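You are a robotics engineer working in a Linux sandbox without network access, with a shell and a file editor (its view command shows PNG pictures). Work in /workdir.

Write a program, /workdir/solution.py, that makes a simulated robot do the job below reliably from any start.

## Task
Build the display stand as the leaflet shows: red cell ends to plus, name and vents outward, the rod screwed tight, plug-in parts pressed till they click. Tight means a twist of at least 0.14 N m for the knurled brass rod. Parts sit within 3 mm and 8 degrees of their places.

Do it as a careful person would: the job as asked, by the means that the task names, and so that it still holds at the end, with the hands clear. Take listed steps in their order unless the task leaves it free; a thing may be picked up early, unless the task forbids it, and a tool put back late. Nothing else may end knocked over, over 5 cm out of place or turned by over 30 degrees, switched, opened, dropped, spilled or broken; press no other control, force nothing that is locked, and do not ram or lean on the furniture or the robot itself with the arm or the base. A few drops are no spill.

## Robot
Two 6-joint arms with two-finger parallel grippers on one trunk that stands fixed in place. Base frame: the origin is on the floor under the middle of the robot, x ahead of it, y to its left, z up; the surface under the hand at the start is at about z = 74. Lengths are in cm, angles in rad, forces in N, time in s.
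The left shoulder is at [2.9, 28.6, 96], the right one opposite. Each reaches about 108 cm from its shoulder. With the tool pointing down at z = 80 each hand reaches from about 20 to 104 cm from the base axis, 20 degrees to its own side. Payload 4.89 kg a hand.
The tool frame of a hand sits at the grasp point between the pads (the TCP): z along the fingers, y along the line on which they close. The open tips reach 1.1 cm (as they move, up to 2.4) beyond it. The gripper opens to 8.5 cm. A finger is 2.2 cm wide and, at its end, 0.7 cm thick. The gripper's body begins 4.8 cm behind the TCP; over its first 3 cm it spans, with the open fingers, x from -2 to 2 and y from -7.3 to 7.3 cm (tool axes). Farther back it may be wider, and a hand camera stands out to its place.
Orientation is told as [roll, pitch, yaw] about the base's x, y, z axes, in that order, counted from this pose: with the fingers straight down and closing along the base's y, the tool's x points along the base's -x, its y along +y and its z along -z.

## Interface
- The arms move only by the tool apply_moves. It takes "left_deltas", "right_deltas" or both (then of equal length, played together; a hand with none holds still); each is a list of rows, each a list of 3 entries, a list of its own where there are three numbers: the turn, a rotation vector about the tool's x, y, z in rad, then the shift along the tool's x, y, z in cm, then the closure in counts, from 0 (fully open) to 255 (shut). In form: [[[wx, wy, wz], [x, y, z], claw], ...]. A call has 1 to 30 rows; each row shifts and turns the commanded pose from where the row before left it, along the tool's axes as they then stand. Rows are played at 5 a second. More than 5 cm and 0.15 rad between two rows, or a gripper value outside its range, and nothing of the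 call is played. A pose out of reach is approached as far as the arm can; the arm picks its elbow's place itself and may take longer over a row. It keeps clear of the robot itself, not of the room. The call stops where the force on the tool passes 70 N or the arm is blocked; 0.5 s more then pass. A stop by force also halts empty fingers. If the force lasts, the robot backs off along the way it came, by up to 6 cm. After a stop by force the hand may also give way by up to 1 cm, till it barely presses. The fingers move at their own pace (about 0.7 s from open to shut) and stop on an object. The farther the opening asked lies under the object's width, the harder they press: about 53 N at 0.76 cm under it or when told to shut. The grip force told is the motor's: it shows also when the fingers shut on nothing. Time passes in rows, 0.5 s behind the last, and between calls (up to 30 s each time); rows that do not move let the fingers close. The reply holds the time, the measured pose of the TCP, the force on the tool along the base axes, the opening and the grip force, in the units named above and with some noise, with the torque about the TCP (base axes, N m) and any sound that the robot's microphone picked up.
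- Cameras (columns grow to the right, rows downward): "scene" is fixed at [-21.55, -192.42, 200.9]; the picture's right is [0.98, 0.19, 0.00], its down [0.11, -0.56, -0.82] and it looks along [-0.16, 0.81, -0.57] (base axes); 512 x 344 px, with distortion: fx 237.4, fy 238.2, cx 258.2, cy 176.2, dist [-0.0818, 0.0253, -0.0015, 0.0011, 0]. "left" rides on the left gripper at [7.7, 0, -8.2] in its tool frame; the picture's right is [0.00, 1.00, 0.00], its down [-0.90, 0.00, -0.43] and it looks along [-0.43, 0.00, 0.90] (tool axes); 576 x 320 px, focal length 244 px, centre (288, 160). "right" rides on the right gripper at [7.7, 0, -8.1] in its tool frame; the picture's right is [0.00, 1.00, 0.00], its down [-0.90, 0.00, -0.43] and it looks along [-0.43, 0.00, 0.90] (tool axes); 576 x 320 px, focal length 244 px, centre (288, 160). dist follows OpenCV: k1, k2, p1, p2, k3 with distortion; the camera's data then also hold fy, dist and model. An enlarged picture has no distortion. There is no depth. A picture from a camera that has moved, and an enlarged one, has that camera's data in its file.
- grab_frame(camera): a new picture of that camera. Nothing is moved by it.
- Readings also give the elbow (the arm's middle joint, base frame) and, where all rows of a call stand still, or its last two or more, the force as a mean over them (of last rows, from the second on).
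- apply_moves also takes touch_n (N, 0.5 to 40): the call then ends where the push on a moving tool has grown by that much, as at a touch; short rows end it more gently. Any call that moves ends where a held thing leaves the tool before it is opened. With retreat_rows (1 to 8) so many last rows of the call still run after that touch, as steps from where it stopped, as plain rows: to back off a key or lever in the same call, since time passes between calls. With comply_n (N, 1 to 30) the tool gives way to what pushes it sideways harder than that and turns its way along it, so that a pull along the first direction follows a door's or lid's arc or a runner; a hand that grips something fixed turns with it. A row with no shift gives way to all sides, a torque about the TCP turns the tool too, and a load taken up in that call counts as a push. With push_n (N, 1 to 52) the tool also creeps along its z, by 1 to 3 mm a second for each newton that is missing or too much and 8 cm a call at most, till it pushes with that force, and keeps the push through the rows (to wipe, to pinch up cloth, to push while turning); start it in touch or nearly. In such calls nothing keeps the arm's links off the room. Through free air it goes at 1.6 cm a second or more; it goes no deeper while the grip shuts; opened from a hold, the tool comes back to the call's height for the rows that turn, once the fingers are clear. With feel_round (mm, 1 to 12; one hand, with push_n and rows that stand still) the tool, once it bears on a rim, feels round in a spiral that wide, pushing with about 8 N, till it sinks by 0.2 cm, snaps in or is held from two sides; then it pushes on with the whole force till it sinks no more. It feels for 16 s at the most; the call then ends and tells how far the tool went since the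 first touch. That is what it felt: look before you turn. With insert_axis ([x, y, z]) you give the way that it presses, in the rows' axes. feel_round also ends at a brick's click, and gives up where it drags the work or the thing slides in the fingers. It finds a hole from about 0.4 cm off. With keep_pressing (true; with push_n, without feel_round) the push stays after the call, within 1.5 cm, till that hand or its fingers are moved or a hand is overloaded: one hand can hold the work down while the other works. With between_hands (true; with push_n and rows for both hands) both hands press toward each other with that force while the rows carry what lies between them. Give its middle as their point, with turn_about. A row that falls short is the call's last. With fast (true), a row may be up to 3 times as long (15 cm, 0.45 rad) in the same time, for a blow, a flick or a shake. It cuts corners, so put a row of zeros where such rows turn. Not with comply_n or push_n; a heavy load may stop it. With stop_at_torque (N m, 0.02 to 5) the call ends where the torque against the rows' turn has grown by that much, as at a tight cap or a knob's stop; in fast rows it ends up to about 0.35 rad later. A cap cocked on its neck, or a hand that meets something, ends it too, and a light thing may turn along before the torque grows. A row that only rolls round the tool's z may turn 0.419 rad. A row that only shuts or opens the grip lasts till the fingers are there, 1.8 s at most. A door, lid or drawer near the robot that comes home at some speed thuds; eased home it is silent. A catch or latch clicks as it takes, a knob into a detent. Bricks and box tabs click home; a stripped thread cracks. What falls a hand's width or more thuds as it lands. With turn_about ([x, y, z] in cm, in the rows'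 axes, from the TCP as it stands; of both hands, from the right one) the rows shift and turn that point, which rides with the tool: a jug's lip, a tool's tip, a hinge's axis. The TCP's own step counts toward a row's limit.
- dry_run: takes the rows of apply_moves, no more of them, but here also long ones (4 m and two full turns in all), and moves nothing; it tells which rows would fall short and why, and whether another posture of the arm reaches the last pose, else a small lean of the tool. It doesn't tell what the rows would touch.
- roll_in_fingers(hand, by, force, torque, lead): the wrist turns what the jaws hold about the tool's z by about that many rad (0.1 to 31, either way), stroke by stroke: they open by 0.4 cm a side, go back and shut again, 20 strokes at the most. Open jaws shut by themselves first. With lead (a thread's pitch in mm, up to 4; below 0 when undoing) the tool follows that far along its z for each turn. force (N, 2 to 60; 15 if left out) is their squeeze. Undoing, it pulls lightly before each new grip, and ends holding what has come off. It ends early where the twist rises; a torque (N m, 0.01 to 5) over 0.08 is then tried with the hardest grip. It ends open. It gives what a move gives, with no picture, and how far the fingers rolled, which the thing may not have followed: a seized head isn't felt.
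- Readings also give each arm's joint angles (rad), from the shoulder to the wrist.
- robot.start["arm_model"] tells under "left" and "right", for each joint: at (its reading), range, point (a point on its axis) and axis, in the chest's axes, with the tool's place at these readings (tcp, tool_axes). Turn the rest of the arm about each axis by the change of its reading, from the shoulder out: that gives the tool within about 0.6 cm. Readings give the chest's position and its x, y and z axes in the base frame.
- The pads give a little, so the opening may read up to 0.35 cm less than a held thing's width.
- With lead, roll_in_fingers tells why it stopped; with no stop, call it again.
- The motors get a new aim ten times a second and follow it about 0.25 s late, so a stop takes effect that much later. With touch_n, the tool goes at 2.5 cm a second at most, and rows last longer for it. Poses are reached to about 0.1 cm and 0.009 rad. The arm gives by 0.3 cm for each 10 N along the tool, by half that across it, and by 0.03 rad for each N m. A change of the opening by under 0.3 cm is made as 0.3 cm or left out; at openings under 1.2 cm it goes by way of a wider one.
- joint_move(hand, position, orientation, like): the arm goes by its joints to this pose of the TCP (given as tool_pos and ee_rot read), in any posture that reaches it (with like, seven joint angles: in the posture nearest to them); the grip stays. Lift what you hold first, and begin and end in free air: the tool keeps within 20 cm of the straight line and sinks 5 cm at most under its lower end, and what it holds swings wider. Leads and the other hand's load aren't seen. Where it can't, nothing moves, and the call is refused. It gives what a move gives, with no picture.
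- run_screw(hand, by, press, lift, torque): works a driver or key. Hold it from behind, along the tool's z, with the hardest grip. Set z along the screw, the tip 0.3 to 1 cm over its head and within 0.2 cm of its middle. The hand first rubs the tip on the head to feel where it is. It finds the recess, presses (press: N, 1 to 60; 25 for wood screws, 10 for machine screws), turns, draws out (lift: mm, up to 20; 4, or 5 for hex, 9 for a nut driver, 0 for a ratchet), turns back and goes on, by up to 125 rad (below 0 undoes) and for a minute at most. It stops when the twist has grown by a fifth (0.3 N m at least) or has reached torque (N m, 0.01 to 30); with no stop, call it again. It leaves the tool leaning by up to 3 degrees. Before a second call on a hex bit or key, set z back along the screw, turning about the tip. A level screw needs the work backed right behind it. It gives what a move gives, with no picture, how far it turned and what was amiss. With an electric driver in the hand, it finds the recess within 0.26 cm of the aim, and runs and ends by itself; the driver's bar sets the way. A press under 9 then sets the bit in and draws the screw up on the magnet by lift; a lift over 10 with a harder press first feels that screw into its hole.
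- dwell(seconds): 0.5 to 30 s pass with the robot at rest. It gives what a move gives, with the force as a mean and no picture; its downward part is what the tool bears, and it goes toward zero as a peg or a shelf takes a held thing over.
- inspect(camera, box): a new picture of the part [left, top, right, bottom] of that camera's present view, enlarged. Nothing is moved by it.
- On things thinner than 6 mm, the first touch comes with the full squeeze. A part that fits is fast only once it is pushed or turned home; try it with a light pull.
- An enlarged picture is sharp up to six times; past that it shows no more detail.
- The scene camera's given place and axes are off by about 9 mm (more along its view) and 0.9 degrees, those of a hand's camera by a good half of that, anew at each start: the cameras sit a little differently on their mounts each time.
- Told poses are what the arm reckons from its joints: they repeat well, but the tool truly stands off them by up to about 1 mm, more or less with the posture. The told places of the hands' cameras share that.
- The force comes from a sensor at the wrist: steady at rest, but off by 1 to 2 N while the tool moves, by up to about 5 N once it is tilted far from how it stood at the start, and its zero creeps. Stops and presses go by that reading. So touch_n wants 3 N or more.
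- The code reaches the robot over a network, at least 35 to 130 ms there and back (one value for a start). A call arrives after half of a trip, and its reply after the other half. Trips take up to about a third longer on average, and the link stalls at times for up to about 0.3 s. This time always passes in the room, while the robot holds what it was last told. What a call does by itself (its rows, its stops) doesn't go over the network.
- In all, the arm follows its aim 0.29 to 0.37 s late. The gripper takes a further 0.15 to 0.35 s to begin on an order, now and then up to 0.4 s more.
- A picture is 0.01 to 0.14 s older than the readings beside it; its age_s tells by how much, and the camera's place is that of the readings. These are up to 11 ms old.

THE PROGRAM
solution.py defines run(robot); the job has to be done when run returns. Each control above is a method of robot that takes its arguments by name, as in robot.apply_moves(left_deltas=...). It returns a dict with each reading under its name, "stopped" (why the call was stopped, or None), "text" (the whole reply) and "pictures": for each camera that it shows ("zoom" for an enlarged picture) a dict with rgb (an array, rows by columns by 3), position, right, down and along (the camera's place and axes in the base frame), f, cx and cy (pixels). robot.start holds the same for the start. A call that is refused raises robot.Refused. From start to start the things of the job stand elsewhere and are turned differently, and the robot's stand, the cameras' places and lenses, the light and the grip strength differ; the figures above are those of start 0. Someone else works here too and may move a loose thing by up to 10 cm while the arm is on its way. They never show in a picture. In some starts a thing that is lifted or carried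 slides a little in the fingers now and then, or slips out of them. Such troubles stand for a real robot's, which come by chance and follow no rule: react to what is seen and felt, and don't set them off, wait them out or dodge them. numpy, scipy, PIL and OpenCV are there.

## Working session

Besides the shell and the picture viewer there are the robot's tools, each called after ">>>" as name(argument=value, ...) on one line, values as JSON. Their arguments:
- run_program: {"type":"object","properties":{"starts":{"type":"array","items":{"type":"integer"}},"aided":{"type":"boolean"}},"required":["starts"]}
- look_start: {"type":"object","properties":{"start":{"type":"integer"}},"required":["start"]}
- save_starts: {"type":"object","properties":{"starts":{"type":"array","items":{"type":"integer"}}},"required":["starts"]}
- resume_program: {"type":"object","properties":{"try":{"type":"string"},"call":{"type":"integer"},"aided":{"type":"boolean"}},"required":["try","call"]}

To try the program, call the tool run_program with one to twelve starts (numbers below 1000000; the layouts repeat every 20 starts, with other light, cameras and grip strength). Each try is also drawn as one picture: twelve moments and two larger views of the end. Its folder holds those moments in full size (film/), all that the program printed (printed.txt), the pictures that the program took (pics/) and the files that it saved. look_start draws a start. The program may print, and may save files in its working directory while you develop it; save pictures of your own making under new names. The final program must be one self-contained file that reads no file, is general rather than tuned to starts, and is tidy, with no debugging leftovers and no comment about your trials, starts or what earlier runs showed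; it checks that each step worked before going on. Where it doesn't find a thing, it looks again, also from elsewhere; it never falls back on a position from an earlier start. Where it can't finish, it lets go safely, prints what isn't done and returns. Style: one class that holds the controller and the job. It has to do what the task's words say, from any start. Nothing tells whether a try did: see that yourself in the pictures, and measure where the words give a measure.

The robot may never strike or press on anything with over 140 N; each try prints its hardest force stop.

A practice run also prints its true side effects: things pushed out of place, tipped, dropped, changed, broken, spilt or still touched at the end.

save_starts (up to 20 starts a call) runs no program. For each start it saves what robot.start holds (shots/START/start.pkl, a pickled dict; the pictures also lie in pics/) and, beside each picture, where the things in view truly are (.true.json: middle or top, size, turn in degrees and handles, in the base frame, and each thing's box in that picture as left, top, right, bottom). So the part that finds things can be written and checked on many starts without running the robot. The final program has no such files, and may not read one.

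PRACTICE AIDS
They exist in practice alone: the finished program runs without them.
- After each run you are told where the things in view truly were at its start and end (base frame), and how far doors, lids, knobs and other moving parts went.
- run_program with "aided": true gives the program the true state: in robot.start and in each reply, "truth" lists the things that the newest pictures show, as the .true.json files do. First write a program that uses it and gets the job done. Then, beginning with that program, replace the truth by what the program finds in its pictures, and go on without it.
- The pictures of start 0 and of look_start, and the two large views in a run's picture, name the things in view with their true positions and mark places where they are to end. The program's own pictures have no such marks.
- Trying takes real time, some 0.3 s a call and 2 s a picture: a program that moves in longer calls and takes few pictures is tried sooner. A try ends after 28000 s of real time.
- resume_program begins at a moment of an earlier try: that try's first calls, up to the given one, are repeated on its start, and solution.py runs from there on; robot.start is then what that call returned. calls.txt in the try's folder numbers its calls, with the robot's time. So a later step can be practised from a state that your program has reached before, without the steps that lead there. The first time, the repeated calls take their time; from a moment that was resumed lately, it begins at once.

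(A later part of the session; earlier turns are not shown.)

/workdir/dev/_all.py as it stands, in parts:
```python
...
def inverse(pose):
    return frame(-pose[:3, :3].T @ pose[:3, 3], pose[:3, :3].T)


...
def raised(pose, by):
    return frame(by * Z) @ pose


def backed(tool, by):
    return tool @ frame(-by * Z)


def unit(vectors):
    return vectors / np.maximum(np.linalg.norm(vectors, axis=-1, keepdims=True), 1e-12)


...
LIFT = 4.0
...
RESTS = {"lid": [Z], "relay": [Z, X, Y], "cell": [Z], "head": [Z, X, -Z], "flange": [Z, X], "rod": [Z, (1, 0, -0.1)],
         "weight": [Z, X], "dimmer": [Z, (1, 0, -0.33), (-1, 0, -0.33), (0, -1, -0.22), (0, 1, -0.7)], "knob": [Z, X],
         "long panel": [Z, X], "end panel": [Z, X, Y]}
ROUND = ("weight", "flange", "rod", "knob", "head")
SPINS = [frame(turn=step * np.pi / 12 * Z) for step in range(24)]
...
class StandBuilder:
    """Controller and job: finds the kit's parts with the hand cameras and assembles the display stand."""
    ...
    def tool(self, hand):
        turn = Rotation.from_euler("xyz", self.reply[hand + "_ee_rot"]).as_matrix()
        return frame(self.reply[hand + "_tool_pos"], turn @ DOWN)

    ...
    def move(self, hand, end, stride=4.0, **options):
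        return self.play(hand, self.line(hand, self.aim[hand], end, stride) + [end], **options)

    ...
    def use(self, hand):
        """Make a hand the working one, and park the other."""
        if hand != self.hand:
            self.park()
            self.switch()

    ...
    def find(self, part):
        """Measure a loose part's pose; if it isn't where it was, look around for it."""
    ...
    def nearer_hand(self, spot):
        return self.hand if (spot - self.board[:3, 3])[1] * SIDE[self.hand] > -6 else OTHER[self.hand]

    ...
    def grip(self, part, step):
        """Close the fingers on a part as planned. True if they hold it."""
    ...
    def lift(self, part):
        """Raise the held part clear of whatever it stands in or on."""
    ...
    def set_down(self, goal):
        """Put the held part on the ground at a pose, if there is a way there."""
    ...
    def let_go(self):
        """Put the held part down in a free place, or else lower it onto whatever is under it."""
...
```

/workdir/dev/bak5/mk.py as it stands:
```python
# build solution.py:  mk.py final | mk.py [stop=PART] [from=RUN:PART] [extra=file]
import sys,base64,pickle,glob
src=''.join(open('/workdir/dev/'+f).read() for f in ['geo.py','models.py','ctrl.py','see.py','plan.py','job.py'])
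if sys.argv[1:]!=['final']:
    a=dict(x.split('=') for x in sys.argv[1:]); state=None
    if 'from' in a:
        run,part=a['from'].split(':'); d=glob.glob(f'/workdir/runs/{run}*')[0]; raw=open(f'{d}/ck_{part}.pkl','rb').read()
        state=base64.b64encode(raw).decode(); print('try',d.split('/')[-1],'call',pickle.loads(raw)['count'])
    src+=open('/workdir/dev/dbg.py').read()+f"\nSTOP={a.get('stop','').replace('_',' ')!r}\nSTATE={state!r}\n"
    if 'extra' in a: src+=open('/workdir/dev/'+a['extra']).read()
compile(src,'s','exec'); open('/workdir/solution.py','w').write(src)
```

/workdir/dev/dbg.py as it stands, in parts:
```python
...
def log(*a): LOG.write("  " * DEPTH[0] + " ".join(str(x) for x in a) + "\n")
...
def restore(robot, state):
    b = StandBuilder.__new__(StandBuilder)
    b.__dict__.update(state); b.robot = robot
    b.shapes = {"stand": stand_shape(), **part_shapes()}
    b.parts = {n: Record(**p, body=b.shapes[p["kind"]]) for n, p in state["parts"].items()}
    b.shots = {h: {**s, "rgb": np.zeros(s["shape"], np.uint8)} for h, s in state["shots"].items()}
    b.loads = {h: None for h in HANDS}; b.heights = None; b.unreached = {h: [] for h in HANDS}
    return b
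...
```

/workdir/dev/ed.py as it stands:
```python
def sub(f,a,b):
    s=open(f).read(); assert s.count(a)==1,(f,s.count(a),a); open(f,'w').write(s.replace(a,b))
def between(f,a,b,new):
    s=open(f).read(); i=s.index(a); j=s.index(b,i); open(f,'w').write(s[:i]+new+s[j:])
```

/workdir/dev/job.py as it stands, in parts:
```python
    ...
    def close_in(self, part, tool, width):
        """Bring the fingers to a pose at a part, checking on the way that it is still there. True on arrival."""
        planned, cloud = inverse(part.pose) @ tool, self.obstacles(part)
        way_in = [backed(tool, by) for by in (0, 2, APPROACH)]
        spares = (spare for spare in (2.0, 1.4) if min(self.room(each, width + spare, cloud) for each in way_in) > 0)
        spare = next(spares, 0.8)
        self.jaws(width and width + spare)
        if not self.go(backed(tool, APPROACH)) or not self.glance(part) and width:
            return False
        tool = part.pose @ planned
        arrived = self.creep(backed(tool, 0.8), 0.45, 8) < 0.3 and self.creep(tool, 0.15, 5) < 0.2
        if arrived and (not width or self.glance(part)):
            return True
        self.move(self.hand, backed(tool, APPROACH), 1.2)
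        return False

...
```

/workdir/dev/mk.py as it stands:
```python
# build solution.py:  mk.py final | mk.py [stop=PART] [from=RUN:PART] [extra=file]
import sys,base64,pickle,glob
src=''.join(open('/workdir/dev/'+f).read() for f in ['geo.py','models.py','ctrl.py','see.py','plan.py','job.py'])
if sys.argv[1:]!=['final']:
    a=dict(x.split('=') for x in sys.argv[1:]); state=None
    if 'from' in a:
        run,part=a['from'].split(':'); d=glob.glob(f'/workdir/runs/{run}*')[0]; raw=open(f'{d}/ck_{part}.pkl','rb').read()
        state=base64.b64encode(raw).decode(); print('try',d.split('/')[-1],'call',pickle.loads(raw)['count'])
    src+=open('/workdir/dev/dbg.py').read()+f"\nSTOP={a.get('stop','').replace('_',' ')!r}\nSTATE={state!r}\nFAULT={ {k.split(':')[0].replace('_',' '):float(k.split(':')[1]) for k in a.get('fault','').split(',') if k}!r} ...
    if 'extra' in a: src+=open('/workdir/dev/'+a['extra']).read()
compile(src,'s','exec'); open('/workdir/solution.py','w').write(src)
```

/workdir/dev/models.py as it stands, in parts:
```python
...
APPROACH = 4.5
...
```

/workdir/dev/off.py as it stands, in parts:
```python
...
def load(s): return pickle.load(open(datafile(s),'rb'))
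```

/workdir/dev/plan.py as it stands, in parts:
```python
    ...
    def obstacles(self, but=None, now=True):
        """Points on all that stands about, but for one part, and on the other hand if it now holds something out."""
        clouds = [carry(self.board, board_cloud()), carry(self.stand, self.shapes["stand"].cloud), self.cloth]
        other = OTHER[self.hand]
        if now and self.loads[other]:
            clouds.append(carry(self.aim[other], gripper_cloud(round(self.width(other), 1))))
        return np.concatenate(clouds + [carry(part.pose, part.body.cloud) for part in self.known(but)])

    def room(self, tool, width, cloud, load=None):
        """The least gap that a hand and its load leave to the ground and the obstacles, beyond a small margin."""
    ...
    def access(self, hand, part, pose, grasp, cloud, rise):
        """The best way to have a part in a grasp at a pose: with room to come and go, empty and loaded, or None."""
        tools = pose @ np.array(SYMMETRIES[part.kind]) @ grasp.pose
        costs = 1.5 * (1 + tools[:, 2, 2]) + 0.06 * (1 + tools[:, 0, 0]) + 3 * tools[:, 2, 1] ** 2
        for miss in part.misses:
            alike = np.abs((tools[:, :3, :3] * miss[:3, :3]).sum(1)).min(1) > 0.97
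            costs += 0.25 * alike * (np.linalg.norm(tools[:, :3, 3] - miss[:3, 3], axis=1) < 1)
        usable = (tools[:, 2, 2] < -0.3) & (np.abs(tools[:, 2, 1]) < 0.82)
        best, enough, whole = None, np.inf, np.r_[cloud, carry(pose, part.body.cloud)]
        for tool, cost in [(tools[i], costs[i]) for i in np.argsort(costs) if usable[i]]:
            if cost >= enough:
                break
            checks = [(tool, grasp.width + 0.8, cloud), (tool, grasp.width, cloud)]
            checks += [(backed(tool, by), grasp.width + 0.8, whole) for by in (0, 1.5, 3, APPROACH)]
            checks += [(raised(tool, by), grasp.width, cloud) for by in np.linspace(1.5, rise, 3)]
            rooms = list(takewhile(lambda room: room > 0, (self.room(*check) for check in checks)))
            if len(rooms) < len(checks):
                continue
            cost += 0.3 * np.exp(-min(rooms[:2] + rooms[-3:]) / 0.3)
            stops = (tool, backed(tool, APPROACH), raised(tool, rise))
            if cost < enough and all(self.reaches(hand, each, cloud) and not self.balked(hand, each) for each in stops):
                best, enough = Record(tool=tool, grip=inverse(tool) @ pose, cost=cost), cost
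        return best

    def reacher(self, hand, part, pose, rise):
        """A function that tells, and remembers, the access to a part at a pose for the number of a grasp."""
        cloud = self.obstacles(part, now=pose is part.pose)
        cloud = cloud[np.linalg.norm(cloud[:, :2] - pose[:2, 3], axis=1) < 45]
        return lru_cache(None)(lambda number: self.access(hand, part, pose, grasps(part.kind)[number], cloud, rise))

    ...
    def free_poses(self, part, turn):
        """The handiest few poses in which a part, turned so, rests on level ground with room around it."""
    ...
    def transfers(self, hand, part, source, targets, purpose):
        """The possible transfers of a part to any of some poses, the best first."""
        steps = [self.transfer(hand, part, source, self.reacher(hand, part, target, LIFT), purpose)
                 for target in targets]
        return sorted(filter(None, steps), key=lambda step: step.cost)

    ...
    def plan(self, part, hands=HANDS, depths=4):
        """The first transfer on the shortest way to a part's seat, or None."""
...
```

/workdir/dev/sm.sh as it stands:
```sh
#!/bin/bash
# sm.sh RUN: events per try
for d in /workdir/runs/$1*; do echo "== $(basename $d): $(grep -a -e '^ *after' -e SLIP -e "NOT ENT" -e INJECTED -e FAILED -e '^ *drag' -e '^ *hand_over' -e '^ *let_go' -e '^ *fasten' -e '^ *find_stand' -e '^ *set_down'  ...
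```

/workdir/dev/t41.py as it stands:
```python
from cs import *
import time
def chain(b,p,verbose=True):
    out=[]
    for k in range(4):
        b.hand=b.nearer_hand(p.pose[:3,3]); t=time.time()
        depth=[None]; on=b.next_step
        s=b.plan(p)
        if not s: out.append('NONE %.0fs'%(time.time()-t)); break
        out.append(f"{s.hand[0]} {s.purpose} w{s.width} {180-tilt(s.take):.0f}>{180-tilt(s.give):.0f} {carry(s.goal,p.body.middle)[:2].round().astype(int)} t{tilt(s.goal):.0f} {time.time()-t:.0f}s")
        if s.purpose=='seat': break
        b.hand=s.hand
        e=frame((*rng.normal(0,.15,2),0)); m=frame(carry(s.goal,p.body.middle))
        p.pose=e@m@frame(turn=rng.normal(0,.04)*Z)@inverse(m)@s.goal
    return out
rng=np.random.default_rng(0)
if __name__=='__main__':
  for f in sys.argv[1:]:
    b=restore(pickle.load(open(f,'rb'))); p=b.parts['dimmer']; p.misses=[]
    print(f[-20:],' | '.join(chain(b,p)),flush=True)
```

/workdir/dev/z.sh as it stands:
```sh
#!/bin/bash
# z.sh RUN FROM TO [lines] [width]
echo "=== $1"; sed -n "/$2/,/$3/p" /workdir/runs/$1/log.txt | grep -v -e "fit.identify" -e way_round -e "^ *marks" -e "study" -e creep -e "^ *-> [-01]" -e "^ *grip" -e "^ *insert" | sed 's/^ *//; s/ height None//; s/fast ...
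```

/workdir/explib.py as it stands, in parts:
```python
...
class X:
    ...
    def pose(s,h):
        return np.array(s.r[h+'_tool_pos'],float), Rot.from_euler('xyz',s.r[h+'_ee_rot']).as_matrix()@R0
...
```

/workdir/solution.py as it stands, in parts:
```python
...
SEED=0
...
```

```bash
cd /workdir/dev; cat > x3.py <<'EOF'

_ih = install_hooks
def install_hooks():
    _ih(); oi = StandBuilder.install
    def topple(self, part, rng):
        self.use(self.hand if part.pose is None else self.nearer_hand(part.pose[:3, 3])); self.find(part)
        if part.pose[2, 2] < 0.9: return
        sides = RESTS[part.kind][1:2] if part.kind in ROUND else RESTS[part.kind][1:] + RESTS[part.kind][4:]
        side = unit(np.array(sides[rng.integers(len(sides))], float)); most = np.arccos(side[2])
        source = self.reacher(self.hand, part, part.pose, LIFT)
        for less in (0.0, 0.25, 0.5):
            up = np.cos(most - less) * Z + np.sin(most - less) * unit(side * [1, 1, 0])
            for yaw in rng.permutation(12):
                turn = SPINS[2 * yaw][:3, :3] @ Rotation.align_vectors(Z, up)[0].as_matrix()
                steps = self.transfers(self.hand, part, source, self.free_poses(part, turn), "rest")
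                if steps:
                    step = steps[rng.integers(len(steps))]
                    if self.grip(part, step):
                        self.lift(part); self.set_down(step.goal); log("INJECTED", part.name, up.round(1))
                    if self.held: self.let_go()
                    self.lost = part.name
                    return
    def install(self, part):
        rng = self.__dict__.setdefault("dice", np.random.default_rng(int(1000 * self.arms["left"].tool[:3, 3].sum()) + SEED))
        if part.kind in ("dimmer", "relay", "flange", "knob", "head"):
            try: topple(self, part, rng)
            except InterruptedError: self.move(self.hand, raised(self.aim[self.hand], 5), 1.2)
        oi(self, part)
    StandBuilder.install = install
EOF
python3 mk.py stop=none extra=x3.py
```

```text
(no output)
```

>>> run_program(starts=[127,58,51,49,44,40], aided=true)

```text
start 127: the program ran to its end; ended at 1558 s after 771 calls; force stops 0; side effects: none; picture: runs/031_start127/film.png
truly, at the start (base frame, cm): ballast weight middle [38.5, 25.9, 74.8], turned -4.0 degrees; name panel middle [62.0, 32.5, 77.1], turned -90.0 degrees; vent panel middle [67.0, 32.5, 77.1], turned -90.0 degrees; end panel middle [72.0, 38.0, 77.1], turned -90.0 degrees; end panel middle [72.0, 26.5, 77.1], turned -90.0 degrees; stand lid middle [66.5, -19.5, 75.8], turned -90.0 degrees; brass flange middle [55.0, -10.0, 75.4], turned -90.0 degrees; green cell middle [46.2, 10.9, 75.6], turned -147.0 degrees; green cell middle [51.9, 31.0, 75.6], turned -90.0 degrees; dimmer board middle [40.5, 40.4, 75.6], turned -58.0 degrees; orange relay middle [63.0, 48.9, 74.7], turned -174.0 degrees; knurled brass rod middle [56.9, -16.1,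 75.8], turned 12.0 degrees; padded rod head middle [55.6, -27.3, 75.8], turned 171.0 degrees; dimmer knob middle [46.3, -6.9, 75.7], turned 107.0 degrees; stand floor middle [57.0, 7.0, 79.4], turned -90.0 degrees; blue project board middle [59.5, 7.0, 74.9], turned -90.0 degrees
truly, at the end (base frame, cm): ballast weight middle [57.0, 7.0, 76.7], turned -61.0 degrees; name panel middle [52.3, 7.1, 78.1], turned -90.0 degrees; vent panel middle [61.9, 7.0, 78.1], turned -90.0 degrees; end panel middle [57.0, 16.6, 78.1], turned -180.0 degrees; end panel middle [57.0, -2.6, 78.1], turned -180.0 degrees; stand lid middle [57.1, 7.0, 81.2], turned -90.0 degrees; brass flange middle [57.0, 7.0, 82.6], turned -86.0 degrees; green cell middle [55.2, 12.5, 77.0], turned -90.0 degrees; green cell middle [59.0, 12.5, 77.0], turned -90.0 degrees; dimmer board middle [57.1, 1.0, 79.0], turned -90.0 degrees; orange relay middle [57.1, -0.5, 77.5], turned 90.0 degrees; knurled brass rod middle [57.1, 7.0, 88.1], turned 164.0 degrees; padded rod head middle [57.1, 7.0, 93.1], turned -86.0 degrees; dimmer knob middle [57.1, 2.3, 81.8], turned 25.0 degrees; blue t-shirt middle [74.8, 62.3, 78.4], its own corners (two of the hem, then the upper outer ends) [[74.0, 71.7, 74.3], [76.6, 61.3, 74.2], [61.9, 70.4, 75.2], [80.7, 69.2, 74.1]], the middle of its top edge [71.6, 51.3, 74.5], 12% lying open
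The stand is built.
real 3765s

start 58: the program ran to its end; ended at 1355 s after 685 calls; force stops 0; side effects: none; picture: runs/031_start58/film.png
truly, at the start (base frame, cm): ballast weight middle [48.7, 17.5, 75.7], turned -102.0 degrees; name panel middle [62.0, 27.5, 77.1], turned -90.0 degrees; vent panel middle [67.0, 27.5, 77.1], turned -90.0 degrees; end panel middle [72.0, 33.0, 77.1], turned -90.0 degrees; end panel middle [72.0, 21.5, 77.1], turned -90.0 degrees; stand lid middle [65.8, -26.5, 75.8], turned 93.0 degrees; brass flange middle [55.0, -15.0, 75.4], turned -90.0 degrees; dimmer board middle [39.8, 32.6, 75.4], turned -27.0 degrees; orange relay middle [63.5, 40.4, 75.7], turned -72.0 degrees; knurled brass rod middle [56.0, -37.1, 75.6], turned -162.0 degrees; padded rod head middle [51.9, -35.9, 75.8], turned 51.0 degrees; dimmer knob middle [44.1, -23.7, 75.7], turned 17.0 degrees; stand floor middle [57.0, 2.0, 79.4], turned -90.0 degrees; blue project board middle [59.5, 2.0, 74.9], turned -90.0 degrees; blue t-shirt middle [74.8, 57.3, 78.4], its own corners (two of the hem, then the upper outer ends) [[74.0, 66.7, 74.3], [76.6, 56.3, 74.2], [61.9, 65.4, 75.2], [80.7, 64.2, 74.1]], the middle of its top edge [71.6, 46.3, 74.5], 12% lying open; stand leaflet middle [88.0, 2.0, 87.3], turned -90.0 degrees
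truly, at the end (base frame, cm): name panel middle [52.2, 2.1, 78.1], turned -90.0 degrees; vent panel middle [61.9, 2.0, 78.1], turned -90.0 degrees; end panel middle [57.0, 11.6, 78.1], turned 180.0 degrees; end panel middle [57.1, -7.6, 78.1], turned 0.0 degrees; stand lid middle [57.1, 2.1, 81.2], turned -90.0 degrees; brass flange middle [57.0, 2.0, 82.6], turned -50.0 degrees; orange relay middle [57.1, -5.5, 77.5], turned 90.0 degrees; knurled brass rod middle [57.1, 2.0, 88.1], turned -138.0 degrees; padded rod head middle [57.1, 2.0, 93.1], turned 20.0 degrees; dimmer knob middle [57.1, -2.7, 81.8], turned -43.0 degrees; blue t-shirt middle [74.8, 57.3, 78.4], its own corners (two of the hem, then the upper outer ends) [[74.0, 66.7, 74.3], [76.6, 56.3, 74.2], [61.9, 65.4, 75.2], [80.7, 64.2, 74.1]], the middle of its top edge [71.6, 46.3, 74.5], 12% lying open
The stand is built.
real 3408s

start 51: the program ran to its end; ended at 1703 s after 816 calls; force stops 0; side effects: none; picture: runs/031_start51/film.png
truly, at the start (base frame, cm): ballast weight middle [51.4, -10.8, 75.7], turned 37.0 degrees; name panel middle [67.0, 17.5, 77.1], turned -90.0 degrees; vent panel middle [72.0, 17.5, 77.1], turned -90.0 degrees; end panel middle [77.0, 23.0, 77.1], turned -90.0 degrees; end panel middle [77.0, 11.5, 77.1], turned -90.0 degrees; stand lid middle [72.3, -44.3, 75.8], turned 89.0 degrees; brass flange middle [60.0, -25.0, 75.4], turned -90.0 degrees; green cell middle [51.0, 3.0, 75.6], turned 116.0 degrees; orange relay middle [70.1, 33.8, 74.7], turned -160.0 degrees; knurled brass rod middle [62.5, -34.5, 75.8], turned -43.0 degrees; padded rod head middle [61.1, -39.2, 75.8], turned -63.0 degrees; dimmer knob middle [49.7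, -36.9, 75.7], turned -166.0 degrees; blue t-shirt middle [79.7, 47.4, 78.4], its own corners (two of the hem, then the upper outer ends) [[78.9, 56.7, 74.3], [81.6, 46.3, 74.2], [66.9, 55.4, 75.2], [85.7, 54.2, 74.1]], the middle of its top edge [76.6, 36.3, 74.5], 12% lying open; stand floor middle [62.0, -8.0, 79.4], turned -90.0 degrees; blue project board middle [64.5, -8.0, 74.9], turned -90.0 degrees
truly, at the end (base frame, cm): ballast weight middle [62.1, -8.0, 76.7], turned 68.0 degrees; name panel middle [57.3, -7.9, 78.1], turned -90.0 degrees; vent panel middle [66.8, -8.0, 78.1], turned -90.0 degrees; end panel middle [62.1, 1.6, 78.1], turned 0.0 degrees; end panel middle [62.1, -17.6, 78.1], turned 0.0 degrees; stand lid middle [62.0, -8.0, 81.2], turned -90.0 degrees; brass flange middle [62.0, -7.9, 82.6], turned -43.0 degrees; green cell middle [64.0, -2.5, 77.0], turned -90.0 degrees; orange relay middle [62.1, -15.5, 77.6], turned -90.0 degrees; knurled brass rod middle [62.0, -8.0, 88.1], turned 64.0 degrees; padded rod head middle [62.0, -8.0, 93.1], turned 42.0 degrees; dimmer knob middle [62.0, -12.7, 81.8], turned -175.0 degrees
Trouble: the weight slipped out of the fingers.
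Trouble: the left panel slipped out of the fingers.
Trouble: the flange slipped out of the fingers.
Trouble: the knob slipped out of the fingers.
Trouble: the head slipped out of the fingers.
The stand is built.
real 4450s

start 49: the program ran to its end; ended at 1310 s after 640 calls; force stops 0; side effects: none; picture: runs/031_start49/film.png
truly, at the start (base frame, cm): ballast weight middle [71.9, 7.3, 75.7], turned 21.0 degrees; name panel middle [82.0, 17.5, 77.1], turned -90.0 degrees; vent panel middle [87.0, 17.5, 77.1], turned -90.0 degrees; end panel middle [92.0, 23.0, 77.1], turned -90.0 degrees; end panel middle [92.0, 11.5, 77.1], turned -90.0 degrees; stand lid middle [91.0, -39.1, 75.8], turned -12.0 degrees; brass flange middle [75.0, -25.0, 75.4], turned -90.0 degrees; green cell middle [64.8, 14.3, 75.6], turned -88.0 degrees; green cell middle [58.4, 17.1, 74.7], turned 144.0 degrees; dimmer board middle [63.0, 27.5, 75.6], turned 84.0 degrees; orange relay middle [93.2, 30.7, 75.7], turned 130.0 degrees; knurled brass rod middle [75.0, -37.3, 75.8], turned 3.0 degrees; padded rod head middle [74.3, -43.6, 75.8], turned -166.0 degrees; dimmer knob middle [62.8, -31.9, 75.3], turned 9.0 degrees; stand floor middle [77.0, -8.0, 79.4], turned -90.0 degrees; blue project board middle [79.5, -8.0, 74.9], turned -90.0 degrees
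truly, at the end (base frame, cm): ballast weight middle [77.1, -8.0, 76.7], turned 99.0 degrees; name panel middle [72.3, -7.9, 78.1], turned -90.0 degrees; vent panel middle [81.9, -7.9, 78.1], turned -90.0 degrees; end panel middle [77.1, 1.6, 78.1], turned -180.0 degrees; end panel middle [77.1, -17.6, 78.1], turned 0.0 degrees; stand lid middle [77.1, -8.0, 81.2], turned -90.0 degrees; brass flange middle [77.0, -8.0, 82.6], turned -14.0 degrees; green cell middle [75.2, -2.5, 77.0], turned -90.0 degrees; green cell middle [79.0, -2.5, 77.0], turned -90.0 degrees; dimmer board middle [77.1, -14.0, 79.0], turned -90.0 degrees; orange relay middle [77.1, -15.5, 77.5], turned -90.0 degrees; knurled brass rod middle [77.1, -8.0, 88.1], turned 124.0 degrees; padded rod head middle [77.1, -8.0, 93.1], turned 2.0 degrees; dimmer knob middle [77.1, -12.7, 81.8], turned -56.0 degrees
The stand is built.
real 3872s

start 44: the program ran to its end; ended at 1222 s after 609 calls; force stops 0; side effects: none; picture: runs/031_start44/film.png
truly, at the start (base frame, cm): ballast weight middle [52.3, -1.7, 75.7], turned 105.0 degrees; name panel middle [67.0, 17.5, 77.1], turned -90.0 degrees; vent panel middle [72.0, 17.5, 77.1], turned -90.0 degrees; end panel middle [77.0, 23.0, 77.1], turned -90.0 degrees; end panel middle [77.0, 11.5, 77.1], turned -90.0 degrees; stand lid middle [76.6, -42.1, 75.8], turned 156.0 degrees; brass flange middle [60.0, -25.0, 75.4], turned -90.0 degrees; green cell middle [45.0, 16.7, 74.7], turned -130.0 degrees; green cell middle [51.3, -10.7, 75.6], turned -81.0 degrees; dimmer board middle [50.4, 27.9, 75.9], turned 82.0 degrees; orange relay middle [61.0, 25.5, 75.7], turned -90.0 degrees; knurled brass rod middle [55.6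, -47.2, 75.5], turned -85.0 degrees; padded rod head middle [65.0, -22.2, 75.8], turned 93.0 degrees; dimmer knob middle [47.8, -28.3, 75.4], turned -15.0 degrees; stand floor middle [62.0, -8.0, 79.4], turned -90.0 degrees; blue project board middle [64.5, -8.0, 74.9], turned -90.0 degrees
truly, at the end (base frame, cm): ballast weight middle [62.0, -8.1, 76.7], turned 162.0 degrees; name panel middle [57.2, -8.0, 78.1], turned -90.0 degrees; vent panel middle [66.8, -8.1, 78.1], turned -90.0 degrees; end panel middle [62.1, 1.6, 78.1], turned -180.0 degrees; end panel middle [62.0, -17.7, 78.1], turned 0.0 degrees; stand lid middle [62.0, -8.1, 81.2], turned -90.0 degrees; brass flange middle [62.0, -8.0, 82.6], turned 5.0 degrees; green cell middle [60.1, -2.6, 77.0], turned -90.0 degrees; green cell middle [63.9, -2.6, 77.0], turned -91.0 degrees; dimmer board middle [62.0, -14.1, 79.0], turned -90.0 degrees; orange relay middle [62.0, -15.6, 77.5], turned 90.0 degrees; knurled brass rod middle [62.0, -8.1, 88.1], turned 38.0 degrees; padded rod head middle [62.0, -8.1, 93.1], turned -98.0 degrees; dimmer knob middle [62.0, -12.8, 81.8], turned -100.0 degrees
The stand is built.
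real 3109s

start 40: the program ran to its end; ended at 1417 s after 715 calls; force stops 0; side effects: none; picture: runs/031_start40/film.png
truly, at the start (base frame, cm): ballast weight middle [60.6, -4.8, 75.7], turned -97.0 degrees; name panel middle [77.0, 22.5, 77.1], turned -90.0 degrees; vent panel middle [82.0, 22.5, 77.1], turned -90.0 degrees; end panel middle [87.0, 28.0, 77.1], turned -90.0 degrees; end panel middle [87.0, 16.5, 77.1], turned -90.0 degrees; stand lid middle [83.1, -34.2, 75.8], turned -110.0 degrees; brass flange middle [70.0, -20.0, 75.4], turned -90.0 degrees; green cell middle [62.2, 11.8, 75.6], turned 53.0 degrees; green cell middle [66.9, 21.0, 75.6], turned -90.0 degrees; dimmer board middle [56.2, 22.3, 75.5], turned -68.0 degrees; orange relay middle [89.9, 34.7, 75.7], turned -15.0 degrees; knurled brass rod middle [68.8, -38.8, 75.8], turned 4.0 degrees; padded rod head middle [71.2, -31.8, 75.8], turned -154.0 degrees; dimmer knob middle [63.1, -23.5, 75.7], turned 113.0 degrees; stand floor middle [72.0, -3.0, 79.4], turned -90.0 degrees; blue project board middle [74.5, -3.0, 74.9], turned -90.0 degrees
truly, at the end (base frame, cm): ballast weight middle [72.1, -2.9, 76.7], turned -177.0 degrees; name panel middle [67.2, -2.9, 78.1], turned -90.0 degrees; vent panel middle [76.9, -2.9, 78.1], turned -90.0 degrees; end panel middle [72.0, 6.6, 78.1], turned -180.0 degrees; end panel middle [72.0, -12.6, 78.1], turned 0.0 degrees; stand lid middle [72.0, -3.0, 81.2], turned -90.0 degrees; brass flange middle [72.0, -3.0, 82.6], turned 48.0 degrees; green cell middle [70.1, 2.5, 77.0], turned -90.0 degrees; green cell middle [73.9, 2.5, 77.0], turned -90.0 degrees; dimmer board middle [72.0, -9.0, 79.0], turned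 -90.0 degrees; orange relay middle [72.0, -10.5, 77.5], turned 90.0 degrees; knurled brass rod middle [72.0, -3.0, 88.1], turned 108.0 degrees; padded rod head middle [72.0, -3.0, 93.1], turned -110.0 degrees; dimmer knob middle [72.0, -7.7, 81.8], turned -105.0 degrees
The stand is built.
real 4038s
```

```bash
cd /workdir/dev; ./sm.sh 031 | sed 's/INJECTED/INJ/g' | cut -c1-620; for d in ../runs/031*; do grep -a -e "^ *set_down" -e "^ *found" $d/log.txt | grep -a -A1 "set_down.* 27>" | grep -a found | sed 's/^ *found //; s/<.*\] \([0-9]*\)> height.*/\1/' | tr '\n' ';'; echo; done
```

```text
== 031_start127: .weight; dn; .dimmer?; .dimmer?; .dimmer?; .dimmer?; .dimmer?; .dimmer?; dn; .dimmer?; .dimmer; dn; .relay?; dn; .relay?; .relay; dn; INJ flange [1. . .2]; .flange^0.555; .flange; dn; .rod?; .rod; dn; INJ knob [1. . .]; dn; .knob?; .knob; dn; INJ head [1. . .]; dn; .head?; .head; 
== 031_start40: .weight?; .weight; dn; .dimmer?; .dimmer; dn; INJ relay [1. . .2]; dn; .relay?; .relay; dn; INJ flange [1. . .2]; .flange; dn; .rod?; .rod; dn; INJ knob [1. . .]; dn; .knob?; .knob; dn; INJ head [1. . .]; dn; .head?; .head; 
== 031_start44: .weight; dn; .dimmer?; .dimmer; dn; INJ flange [1. . .2]; .flange; dn; .rod?; .rod; .knob?; .knob; dn; INJ head [1. . .]; dn; .head?; .head; 
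== 031_start49: .weight; dn; .dimmer?; .dimmer; dn; INJ relay [. 1. .]; dn; .relay?; .relay; dn; INJ flange [1. . .2]; .flange; dn; .rod?; .rod; dn; INJ head [1. . .]; dn; .head?; .head; 
== 031_start51: SLIP weight [-.2 -.1 13.1]; .weight; dn; .dimmer?; .dimmer; dn; .relay?; .relay; SLIP leftP [5. 16.7 10.2]; hand_over leftP; .leftP; dn; SLIP flange [-6. -1.2 11.2]; .flange^0.609; .flange; dn; .rod?; .rod; dn; INJ knob [1. . .]; dn; SLIP knob [-13.1 -9.4 3.7]; dn; .knob?; dn; .knob?; .knob?; .knob; dn; INJ head [1. . .]; .head?; dn; SLIP head [-12.7 -8.1 4.]; .head; 
== 031_start58: .weight; dn; .dimmer?; dn; .dimmer?; .dimmer; dn; INJ relay [. 1. .]; dn; .relay?; .relay; dn; INJ flange [1. . .2]; .flange; dn; .rod?; .rod; dn; INJ knob [1. . .]; dn; .knob?; .knob; dn; INJ head [1. . .]; dn; .head?; .head; 
dimmer 0;relay 0;
dimmer 0;
dimmer 0;

dimmer 0;relay 0;
dimmer 0;relay 0;
```

```bash
cd /workdir/dev; ./z.sh 031_start127 "install dimmer" "install relay" 62 200;  ./z.sh 031_start44 "install knob" "install head" 16 150; ./z.sh 031_start40 "install weight" "install front" 14 150
```

```text
=== 031_start127
install dimmer @133
found dimmer <[42.47 42.01 76.65] 112> true[-.04 -.04 -.04] tilt112
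plan left rest w0.88 take<[38.83 40.74 76.9] 177> give<[37.59 12.07 76.73] 177> 6s
gl dimmer #142 0.64 0.51 [.017 -.025 -.]
gl dimmer #145 0.63 0.06 [-.017 .032 -.]
side dimmer #148 0.62 -0.000 raw -0.007 off [.18 -.01 .21] true[-.18 -.01 -.21] tilt112
weigh dimmer #149 0.70 0.26 [-.02 -.02 .01] [. . .01] true[-.02 -.01 -.] tilt112
set_down <[41.42 11.55 76.48] 112> @149
side dimmer #151 0.74 0.000 raw 0.004 off [.17 -.09 .2] true[-.19 .02 -.18] tilt112
weigh dimmer #152 0.57 0.24 [-.02 -. -.01] [-. . .] true[-.02 .03 .02] tilt112
#154 t290 l n12 touc3 p[37.58 12.11 76.87] f[-0.2, 0.4, 0.9] w0.89 stopped in row 8: TOUCH
after dimmer  true[-.02 -.07 3.77] tilt112
found dimmer <[41.6 11.17 76.] 108> true[.02 .01 -.06] tilt108
plan left rest w1.78 take<[39.2 12.14 77.51] 162> give<[37.68 11.42 77.28] 117> 
gl dimmer #165 0.54 0.43 [-.001 -.007 -.001]
#167 t320 l n7 touc5 p[39.18 12.12 77.76] f[-0.9, 0.1, 1.1] w3.72 stopped in row 7: TOUCH
-> False 33s
after dimmer  true[.02 .01 -.06] tilt108
found dimmer <[41.67 11.16 75.95] 108> true[-.05 -.08 -.01] tilt108
plan left rest w1.78 take<[39.27 12.11 77.47] 162> give<[37.68 11.41 77.29] 117> 
gl dimmer #177 0.55 0.46 [-.023 -.002 -.]
#179 t348 l n7 touc5 p[39.22 12.04 77.78] f[-1.4, 0.5, 1.0] w3.72 stopped in row 7: TOUCH
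-> False 31s
after dimmer  true[-.02 -.08 -.01] tilt108
found dimmer <[41.77 11.16 75.97] 108> true[-.05 -.08 -.03] tilt108
plan left rest w1.78 take<[39.36 12.1 77.49] 162> give<[37.68 11.41 77.29] 117> 
gl dimmer #189 0.56 0.38 [-.031 -.03 -.001]
#191 t376 l n7 touc5 p[39.26 12.06 77.77] f[-1.4, 0.3, 0.7] w3.72 stopped in row 7: TOUCH
-> False 33s
after dimmer  true[-.02 -.05 -.03] tilt108
found dimmer <[41.84 11.14 75.97] 108> true[-.02 -.06 -.02] tilt108
plan left rest w1.78 take<[39.43 12.09 77.49] 162> give<[37.68 11.41 77.29] 117> 
gl dimmer #201 0.53 0.44 [-.028 -.033 -.001]
#203 t406 l n7 touc5 p[39.39 12.1 77.76] f[-1.1, 0.3, 0.8] w3.72 stopped in row 7: TOUCH
-> False 39s
after dimmer  true[.01 -.03 -.02] tilt108
found dimmer <[41.94 11.12 75.97] 108> true[-.01 -.03 -.03] tilt108
plan left rest w1.78 take<[39.53 12.06 77.49] 162> give<[37.68 11.41 77.29] 117> 
gl dimmer #213 0.55 0.40 [.008 -.016 .]
#215 t435 l n7 touc5 p[39.52 12.07 77.76] f[-1.2, 0.1, 0.5] w3.72 stopped in row 7: TOUCH
-> False 38s
after dimmer  true[-.02 -.02 -.03] tilt108
found dimmer <[41.98 11.1 76.] 108> true[.04 -.01 -.06] tilt108
plan left rest w0.88 take<[37.65 11.76 76.85] 162> give<[40.88 9.44 79.11] 117> 
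gl dimmer #225 0.59 0.45 [-.006 -.015 .]
gl dimmer #228 0.66 0.31 [-.071 -.014 -.]
side dimmer #231 0.85 0.000 raw 0.001 off [.27 -.03 .15] true[-.22 .05 -.23] tilt108
weigh dimmer #232 0.37 0.14 [-.05 .04 .] [-. . -.02] true[.05 -.01 -.08] tilt108
set_down <[40.02 8.43 74.85] 27> @232
side dimmer #234 0.82 0.000 raw 0.011 off [.13 -.02 -.] true[-.2 -.02 -.15] tilt26
weigh dimmer #235 0.48 -0.07 [. .01 .02] [. . -.] true[-.07 -.04 -.15] tilt26
#237 t478 l n12 touc3 p[40.92 9.36 79.2] f[2.3, -1.7, 1.4] w0.89 stopped in row 7: TOUCH
after dimmer  true[-.07 -.14 3.61] tilt26
found dimmer <[39.23 8.94 74.01] 0> true[.07 -.04 .01] tilt0
plan left seat w1.92 take<[39.67 10.17 77.15] 180> give<[56.98 2.3 79.39] 180> 
gl dimmer #248 0.70 0.76 [.013 -.019 .]
gl dimmer #251 0.70 0.52 [.011 .014 .]
side dimmer #254 0.74 -0.000 raw -0.000 off [.16 -.03 .15] true[-.16 -.01 -.12] tilt0
weigh dimmer #255 0.69 0.61 [-.02 -.02 -.01] [-. . .] true[-.01 -.03 .03] tilt0
side dimmer #257 0.69 0.000 raw 0.007 off [.13 -.06 .19] true[-.13 .03 -.19] tilt0
weigh dimmer #258 0.76 0.56 [-. .01 -.] [-. . .] true[-.05 -.03 -.] tilt0
rf stand #259 0.85 0.45 [.043 .006 .011]
=== 031_start44
install knob @491
found knob <[48.37 -28.29 74.59] 37> true[-.19 .02 .07] tilt35
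plan right seat w2.34 take<[46.77 -28.41 77.03] 148> give<[62.17 -12.94 83.83] 175> 
gl knob #500 0.44 -0.13 [-. .019 .]
gl knob #503 0.41 -0.33 [.114 .022 .]
-> False 23s
after knob  true[-.19 . .07] tilt35
found knob <[48.35 -28.34 74.66] 37> true[-.16 .03 .01] tilt35
plan right seat w2.34 take<[46.87 -28.19 77.66] 157> give<[62.24 -13.42 84.2] 165> 
gl knob #521 0.49 0.58 [-.032 .042 -.001]
gl knob #524 0.36 0.19 [-.073 .008 -.001]
weigh knob #527 0.37 -0.41 [.02 -.02 .03] [-. -. .] true[-.08 .03 .03] tilt35
weigh knob #529 0.46 0.12 [-.01 -.03 -.08] [. . .] true[-.01 .04 .08] tilt2
rf lid #530 1.00 0.41 [-.02 -.019 -.002]
rf dimmer #531 0.00 -0.96 [. . .]
settle x1 p[62.29 -13.46 85.64]
=== 031_start40
install weight @46
found weight <[60.69 -4.75 74.91] 0> true[-.09 -.05 -.01] tilt0
plan right seat w3.98 take<[61.67 -4.98 77.86] 155> give<[72.58 -3.82 78.86] 155> 10s
gl weight #55 0.10 -0.99 [-.054 -.111 -.]
-> False 21s
after weight  true[1.41 6.45 -.01] tilt0
found weight <[62.15 1.81 74.95] 0> true[-.05 -.11 -.05] tilt0
plan right seat w3.98 take<[62.99 2.18 77.72] 155> give<[72.54 -3.75 78.68] 155> 11s
gl weight #75 1.00 0.80 [-.033 -.005 -.001]
gl weight #78 0.89 0.79 [.01 -.015 -.003]
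weigh weight #81 0.62 0.66 [-.04 -.02 .14] [-. -. .] true[-.02 .02 -.2] tilt0
weigh weight #83 0.94 0.79 [.03 .02 -.15] [. . .] true[-.02 -.05 -.13] tilt0
rf stand #84 0.76 0.38 [.022 .028 -.005]
settle x1 p[72.56 -3.78 87.36]
```

```bash
cd /workdir/dev; grep -n -A5 "def known" see.py; sed -n 156,175p models.py | cut -c1-150; python3 - <<'EOF'
from ed import *
sub('job.py','planned, cloud = inverse(part.pose) @ tool, self.obstacles(part)','planned, cloud = inverse(part.pose) @ tool, self.obstacles()')
sub('plan.py','''        for miss in part.misses:
            alike = np.abs((tools[:, :3, :3] * miss[:3, :3]).sum(1)).min(1) > 0.97
            costs += 0.25 * alike * (np.linalg.norm(tools[:, :3, 3] - miss[:3, 3], axis=1) < 1)
''','''        repeats = sum((np.abs((tools[:, :3, :3] * miss[:3, :3]).sum(1)).min(1) > 0.97)
                      & (np.linalg.norm(tools[:, :3, 3] - miss[:3, 3], axis=1) < 1) for miss in part.misses)
        costs += 0.25 * repeats ** 2
''')
EOF
cat > t46.py <<'EOF'
from t41 import *
import re,collections
out=collections.Counter()
fs=glob.glob('/workdir/runs/031_start127/ck_dimmer_1[6]*.pkl')+sorted(glob.glob('/workdir/runs/031_start4[09]/ck_*_*.pkl'))
for f in fs:
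    name=re.findall(r'ck_(.*)_\d+.pkl',f)[0].replace('_',' ')
    b=restore(pickle.load(open(f,'rb'))); p=b.parts[name]
    if p.pose is None: continue
    s=b.plan(p,depths=2)
    if not s: continue
    r=[]
    for cloud in (b.obstacles(p),b.obstacles()):
        way_in=[backed(s.take,by) for by in (0,2,APPROACH)]
        r.append(next((sp for sp in (2.0,1.4) if min(b.room(e,s.width+sp,cloud) for e in way_in)>0),.8))
    out[(p.kind,s.width,*r)]+=1
print(out)
EOF
export OMP_NUM_THREADS=1 OPENBLAS_NUM_THREADS=1; python3 t46.py
```

```text
23:    def known(self, but=None):
24-        """The parts that have been found and are not in the working hand, leaving out one."""
25-        return [part for part in self.parts.values()
26-                if part.pose is not None and part is not but and not (self.held and part is self.held.part)]
27-
28-    def standing(self, but=None):
            (1.8, -2.37)]
    shaft = frame((0, 1.3, 0))
    return {
        "weight": shape([drum(1.99, 0, 1.5, "grey"), drum(1.99, 1.5, 1.61, "grey", taper=0.955),
                         hole(0.45, 1.61), bore(0.45)], 0.15),
        "cell": shape([drum(0.705, -2.42, 1.04, "green", ALONG), drum(0.71, 1.04, 2.38, "red", ALONG)], 0.12),
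        "dimmer": shape([box((-1.98, 1.98), (-2.8, 2.8), (0, 0.165), "green"),
                         box((-0.96, 0.96), (0.41, 2.19), (0.165, 2.05), "steel"),
                         drum(0.62, 2.05, 2.3, "brass", shaft),
                         drum(0.44, 2.3, 4.58, "steel", shaft),
                         drum(0.29, 4.58, 5.37, "steel", shaft),
                         box((-0.76, 0.76), (-2.5, -0.5), (0.165, 0.4), "black"),
                         box((-0.19, 0.19), (-2.0, -1.0), (0.4, 0.92), "brass"),
                         box((-0.62, 0.62), (-1.63, -0.97), (0, 0), "black", UNDER)], 0.12),
        "relay": shape([box((-0.75, 0.75), (-0.95, 0.95), (0, 1.59), "orange"),
                        box((-0.23, 0.23), (-0.53, 0.53), (0, 0), "orange", UNDER)], 0.08),
        "long panel": panel(18.2),
        "end panel": panel(8.7),
        "lid": shape([box((-5.7, 5.7), (-10.5, 10.5), (0, 0.6), "wood"), prism(boss, 0.6, 1.8, "brown"),
                      hole(0.46, 1.8), hole(0.53, 0.6, -4.7)], 0.25),
Counter({('head', 2.4, 2.0, 2.0): 4, ('end panel', 0.6, 2.0, 2.0): 4, ('long panel', 0.6, 2.0, 2.0): 4, ('rod', 1.02, 2.0, 2.0): 4, ('dimmer', 1.78, 2.0, 0.8): 3, ('cell', 1.42, 2.0, 2.0): 3, ('knob', 2.34, 2.0, 2.0): 3, ('weight', 3.98, 2.0, 2.0): 3, ('dimmer', 1.92, 2.0, 2.0): 2, ('lid', 4.74, 2.0, 2.0): 2, ('relay', 1.5, 2.0, 2.0): 2, ('flange', 3.4, 0.8, 0.8): 1, ('relay', 1.9, 2.0, 2.0): 1, ('relay', 1.5, 1.4, 1.4): 1, ('flange', 3.4, 2.0, 2.0): 1, ('cell', 4.8, 2.0, 2.0): 1})
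```

```bash
cd /workdir/dev; python3 mk.py final; awk 'length>120' ../solution.py | head; python3 -m pyflakes ../solution.py 2>&1 | head -3; grep -c "^class " ../solution.py; grep -n -e "open(" -e pickle -e truth ../solution.py; mkdir -p bak10; cp geo.py models.py ctrl.py see.py plan.py job.py bak10/; cp ../solution.py final_c.py
```

```text
python3.13: No module named pyflakes
1
```

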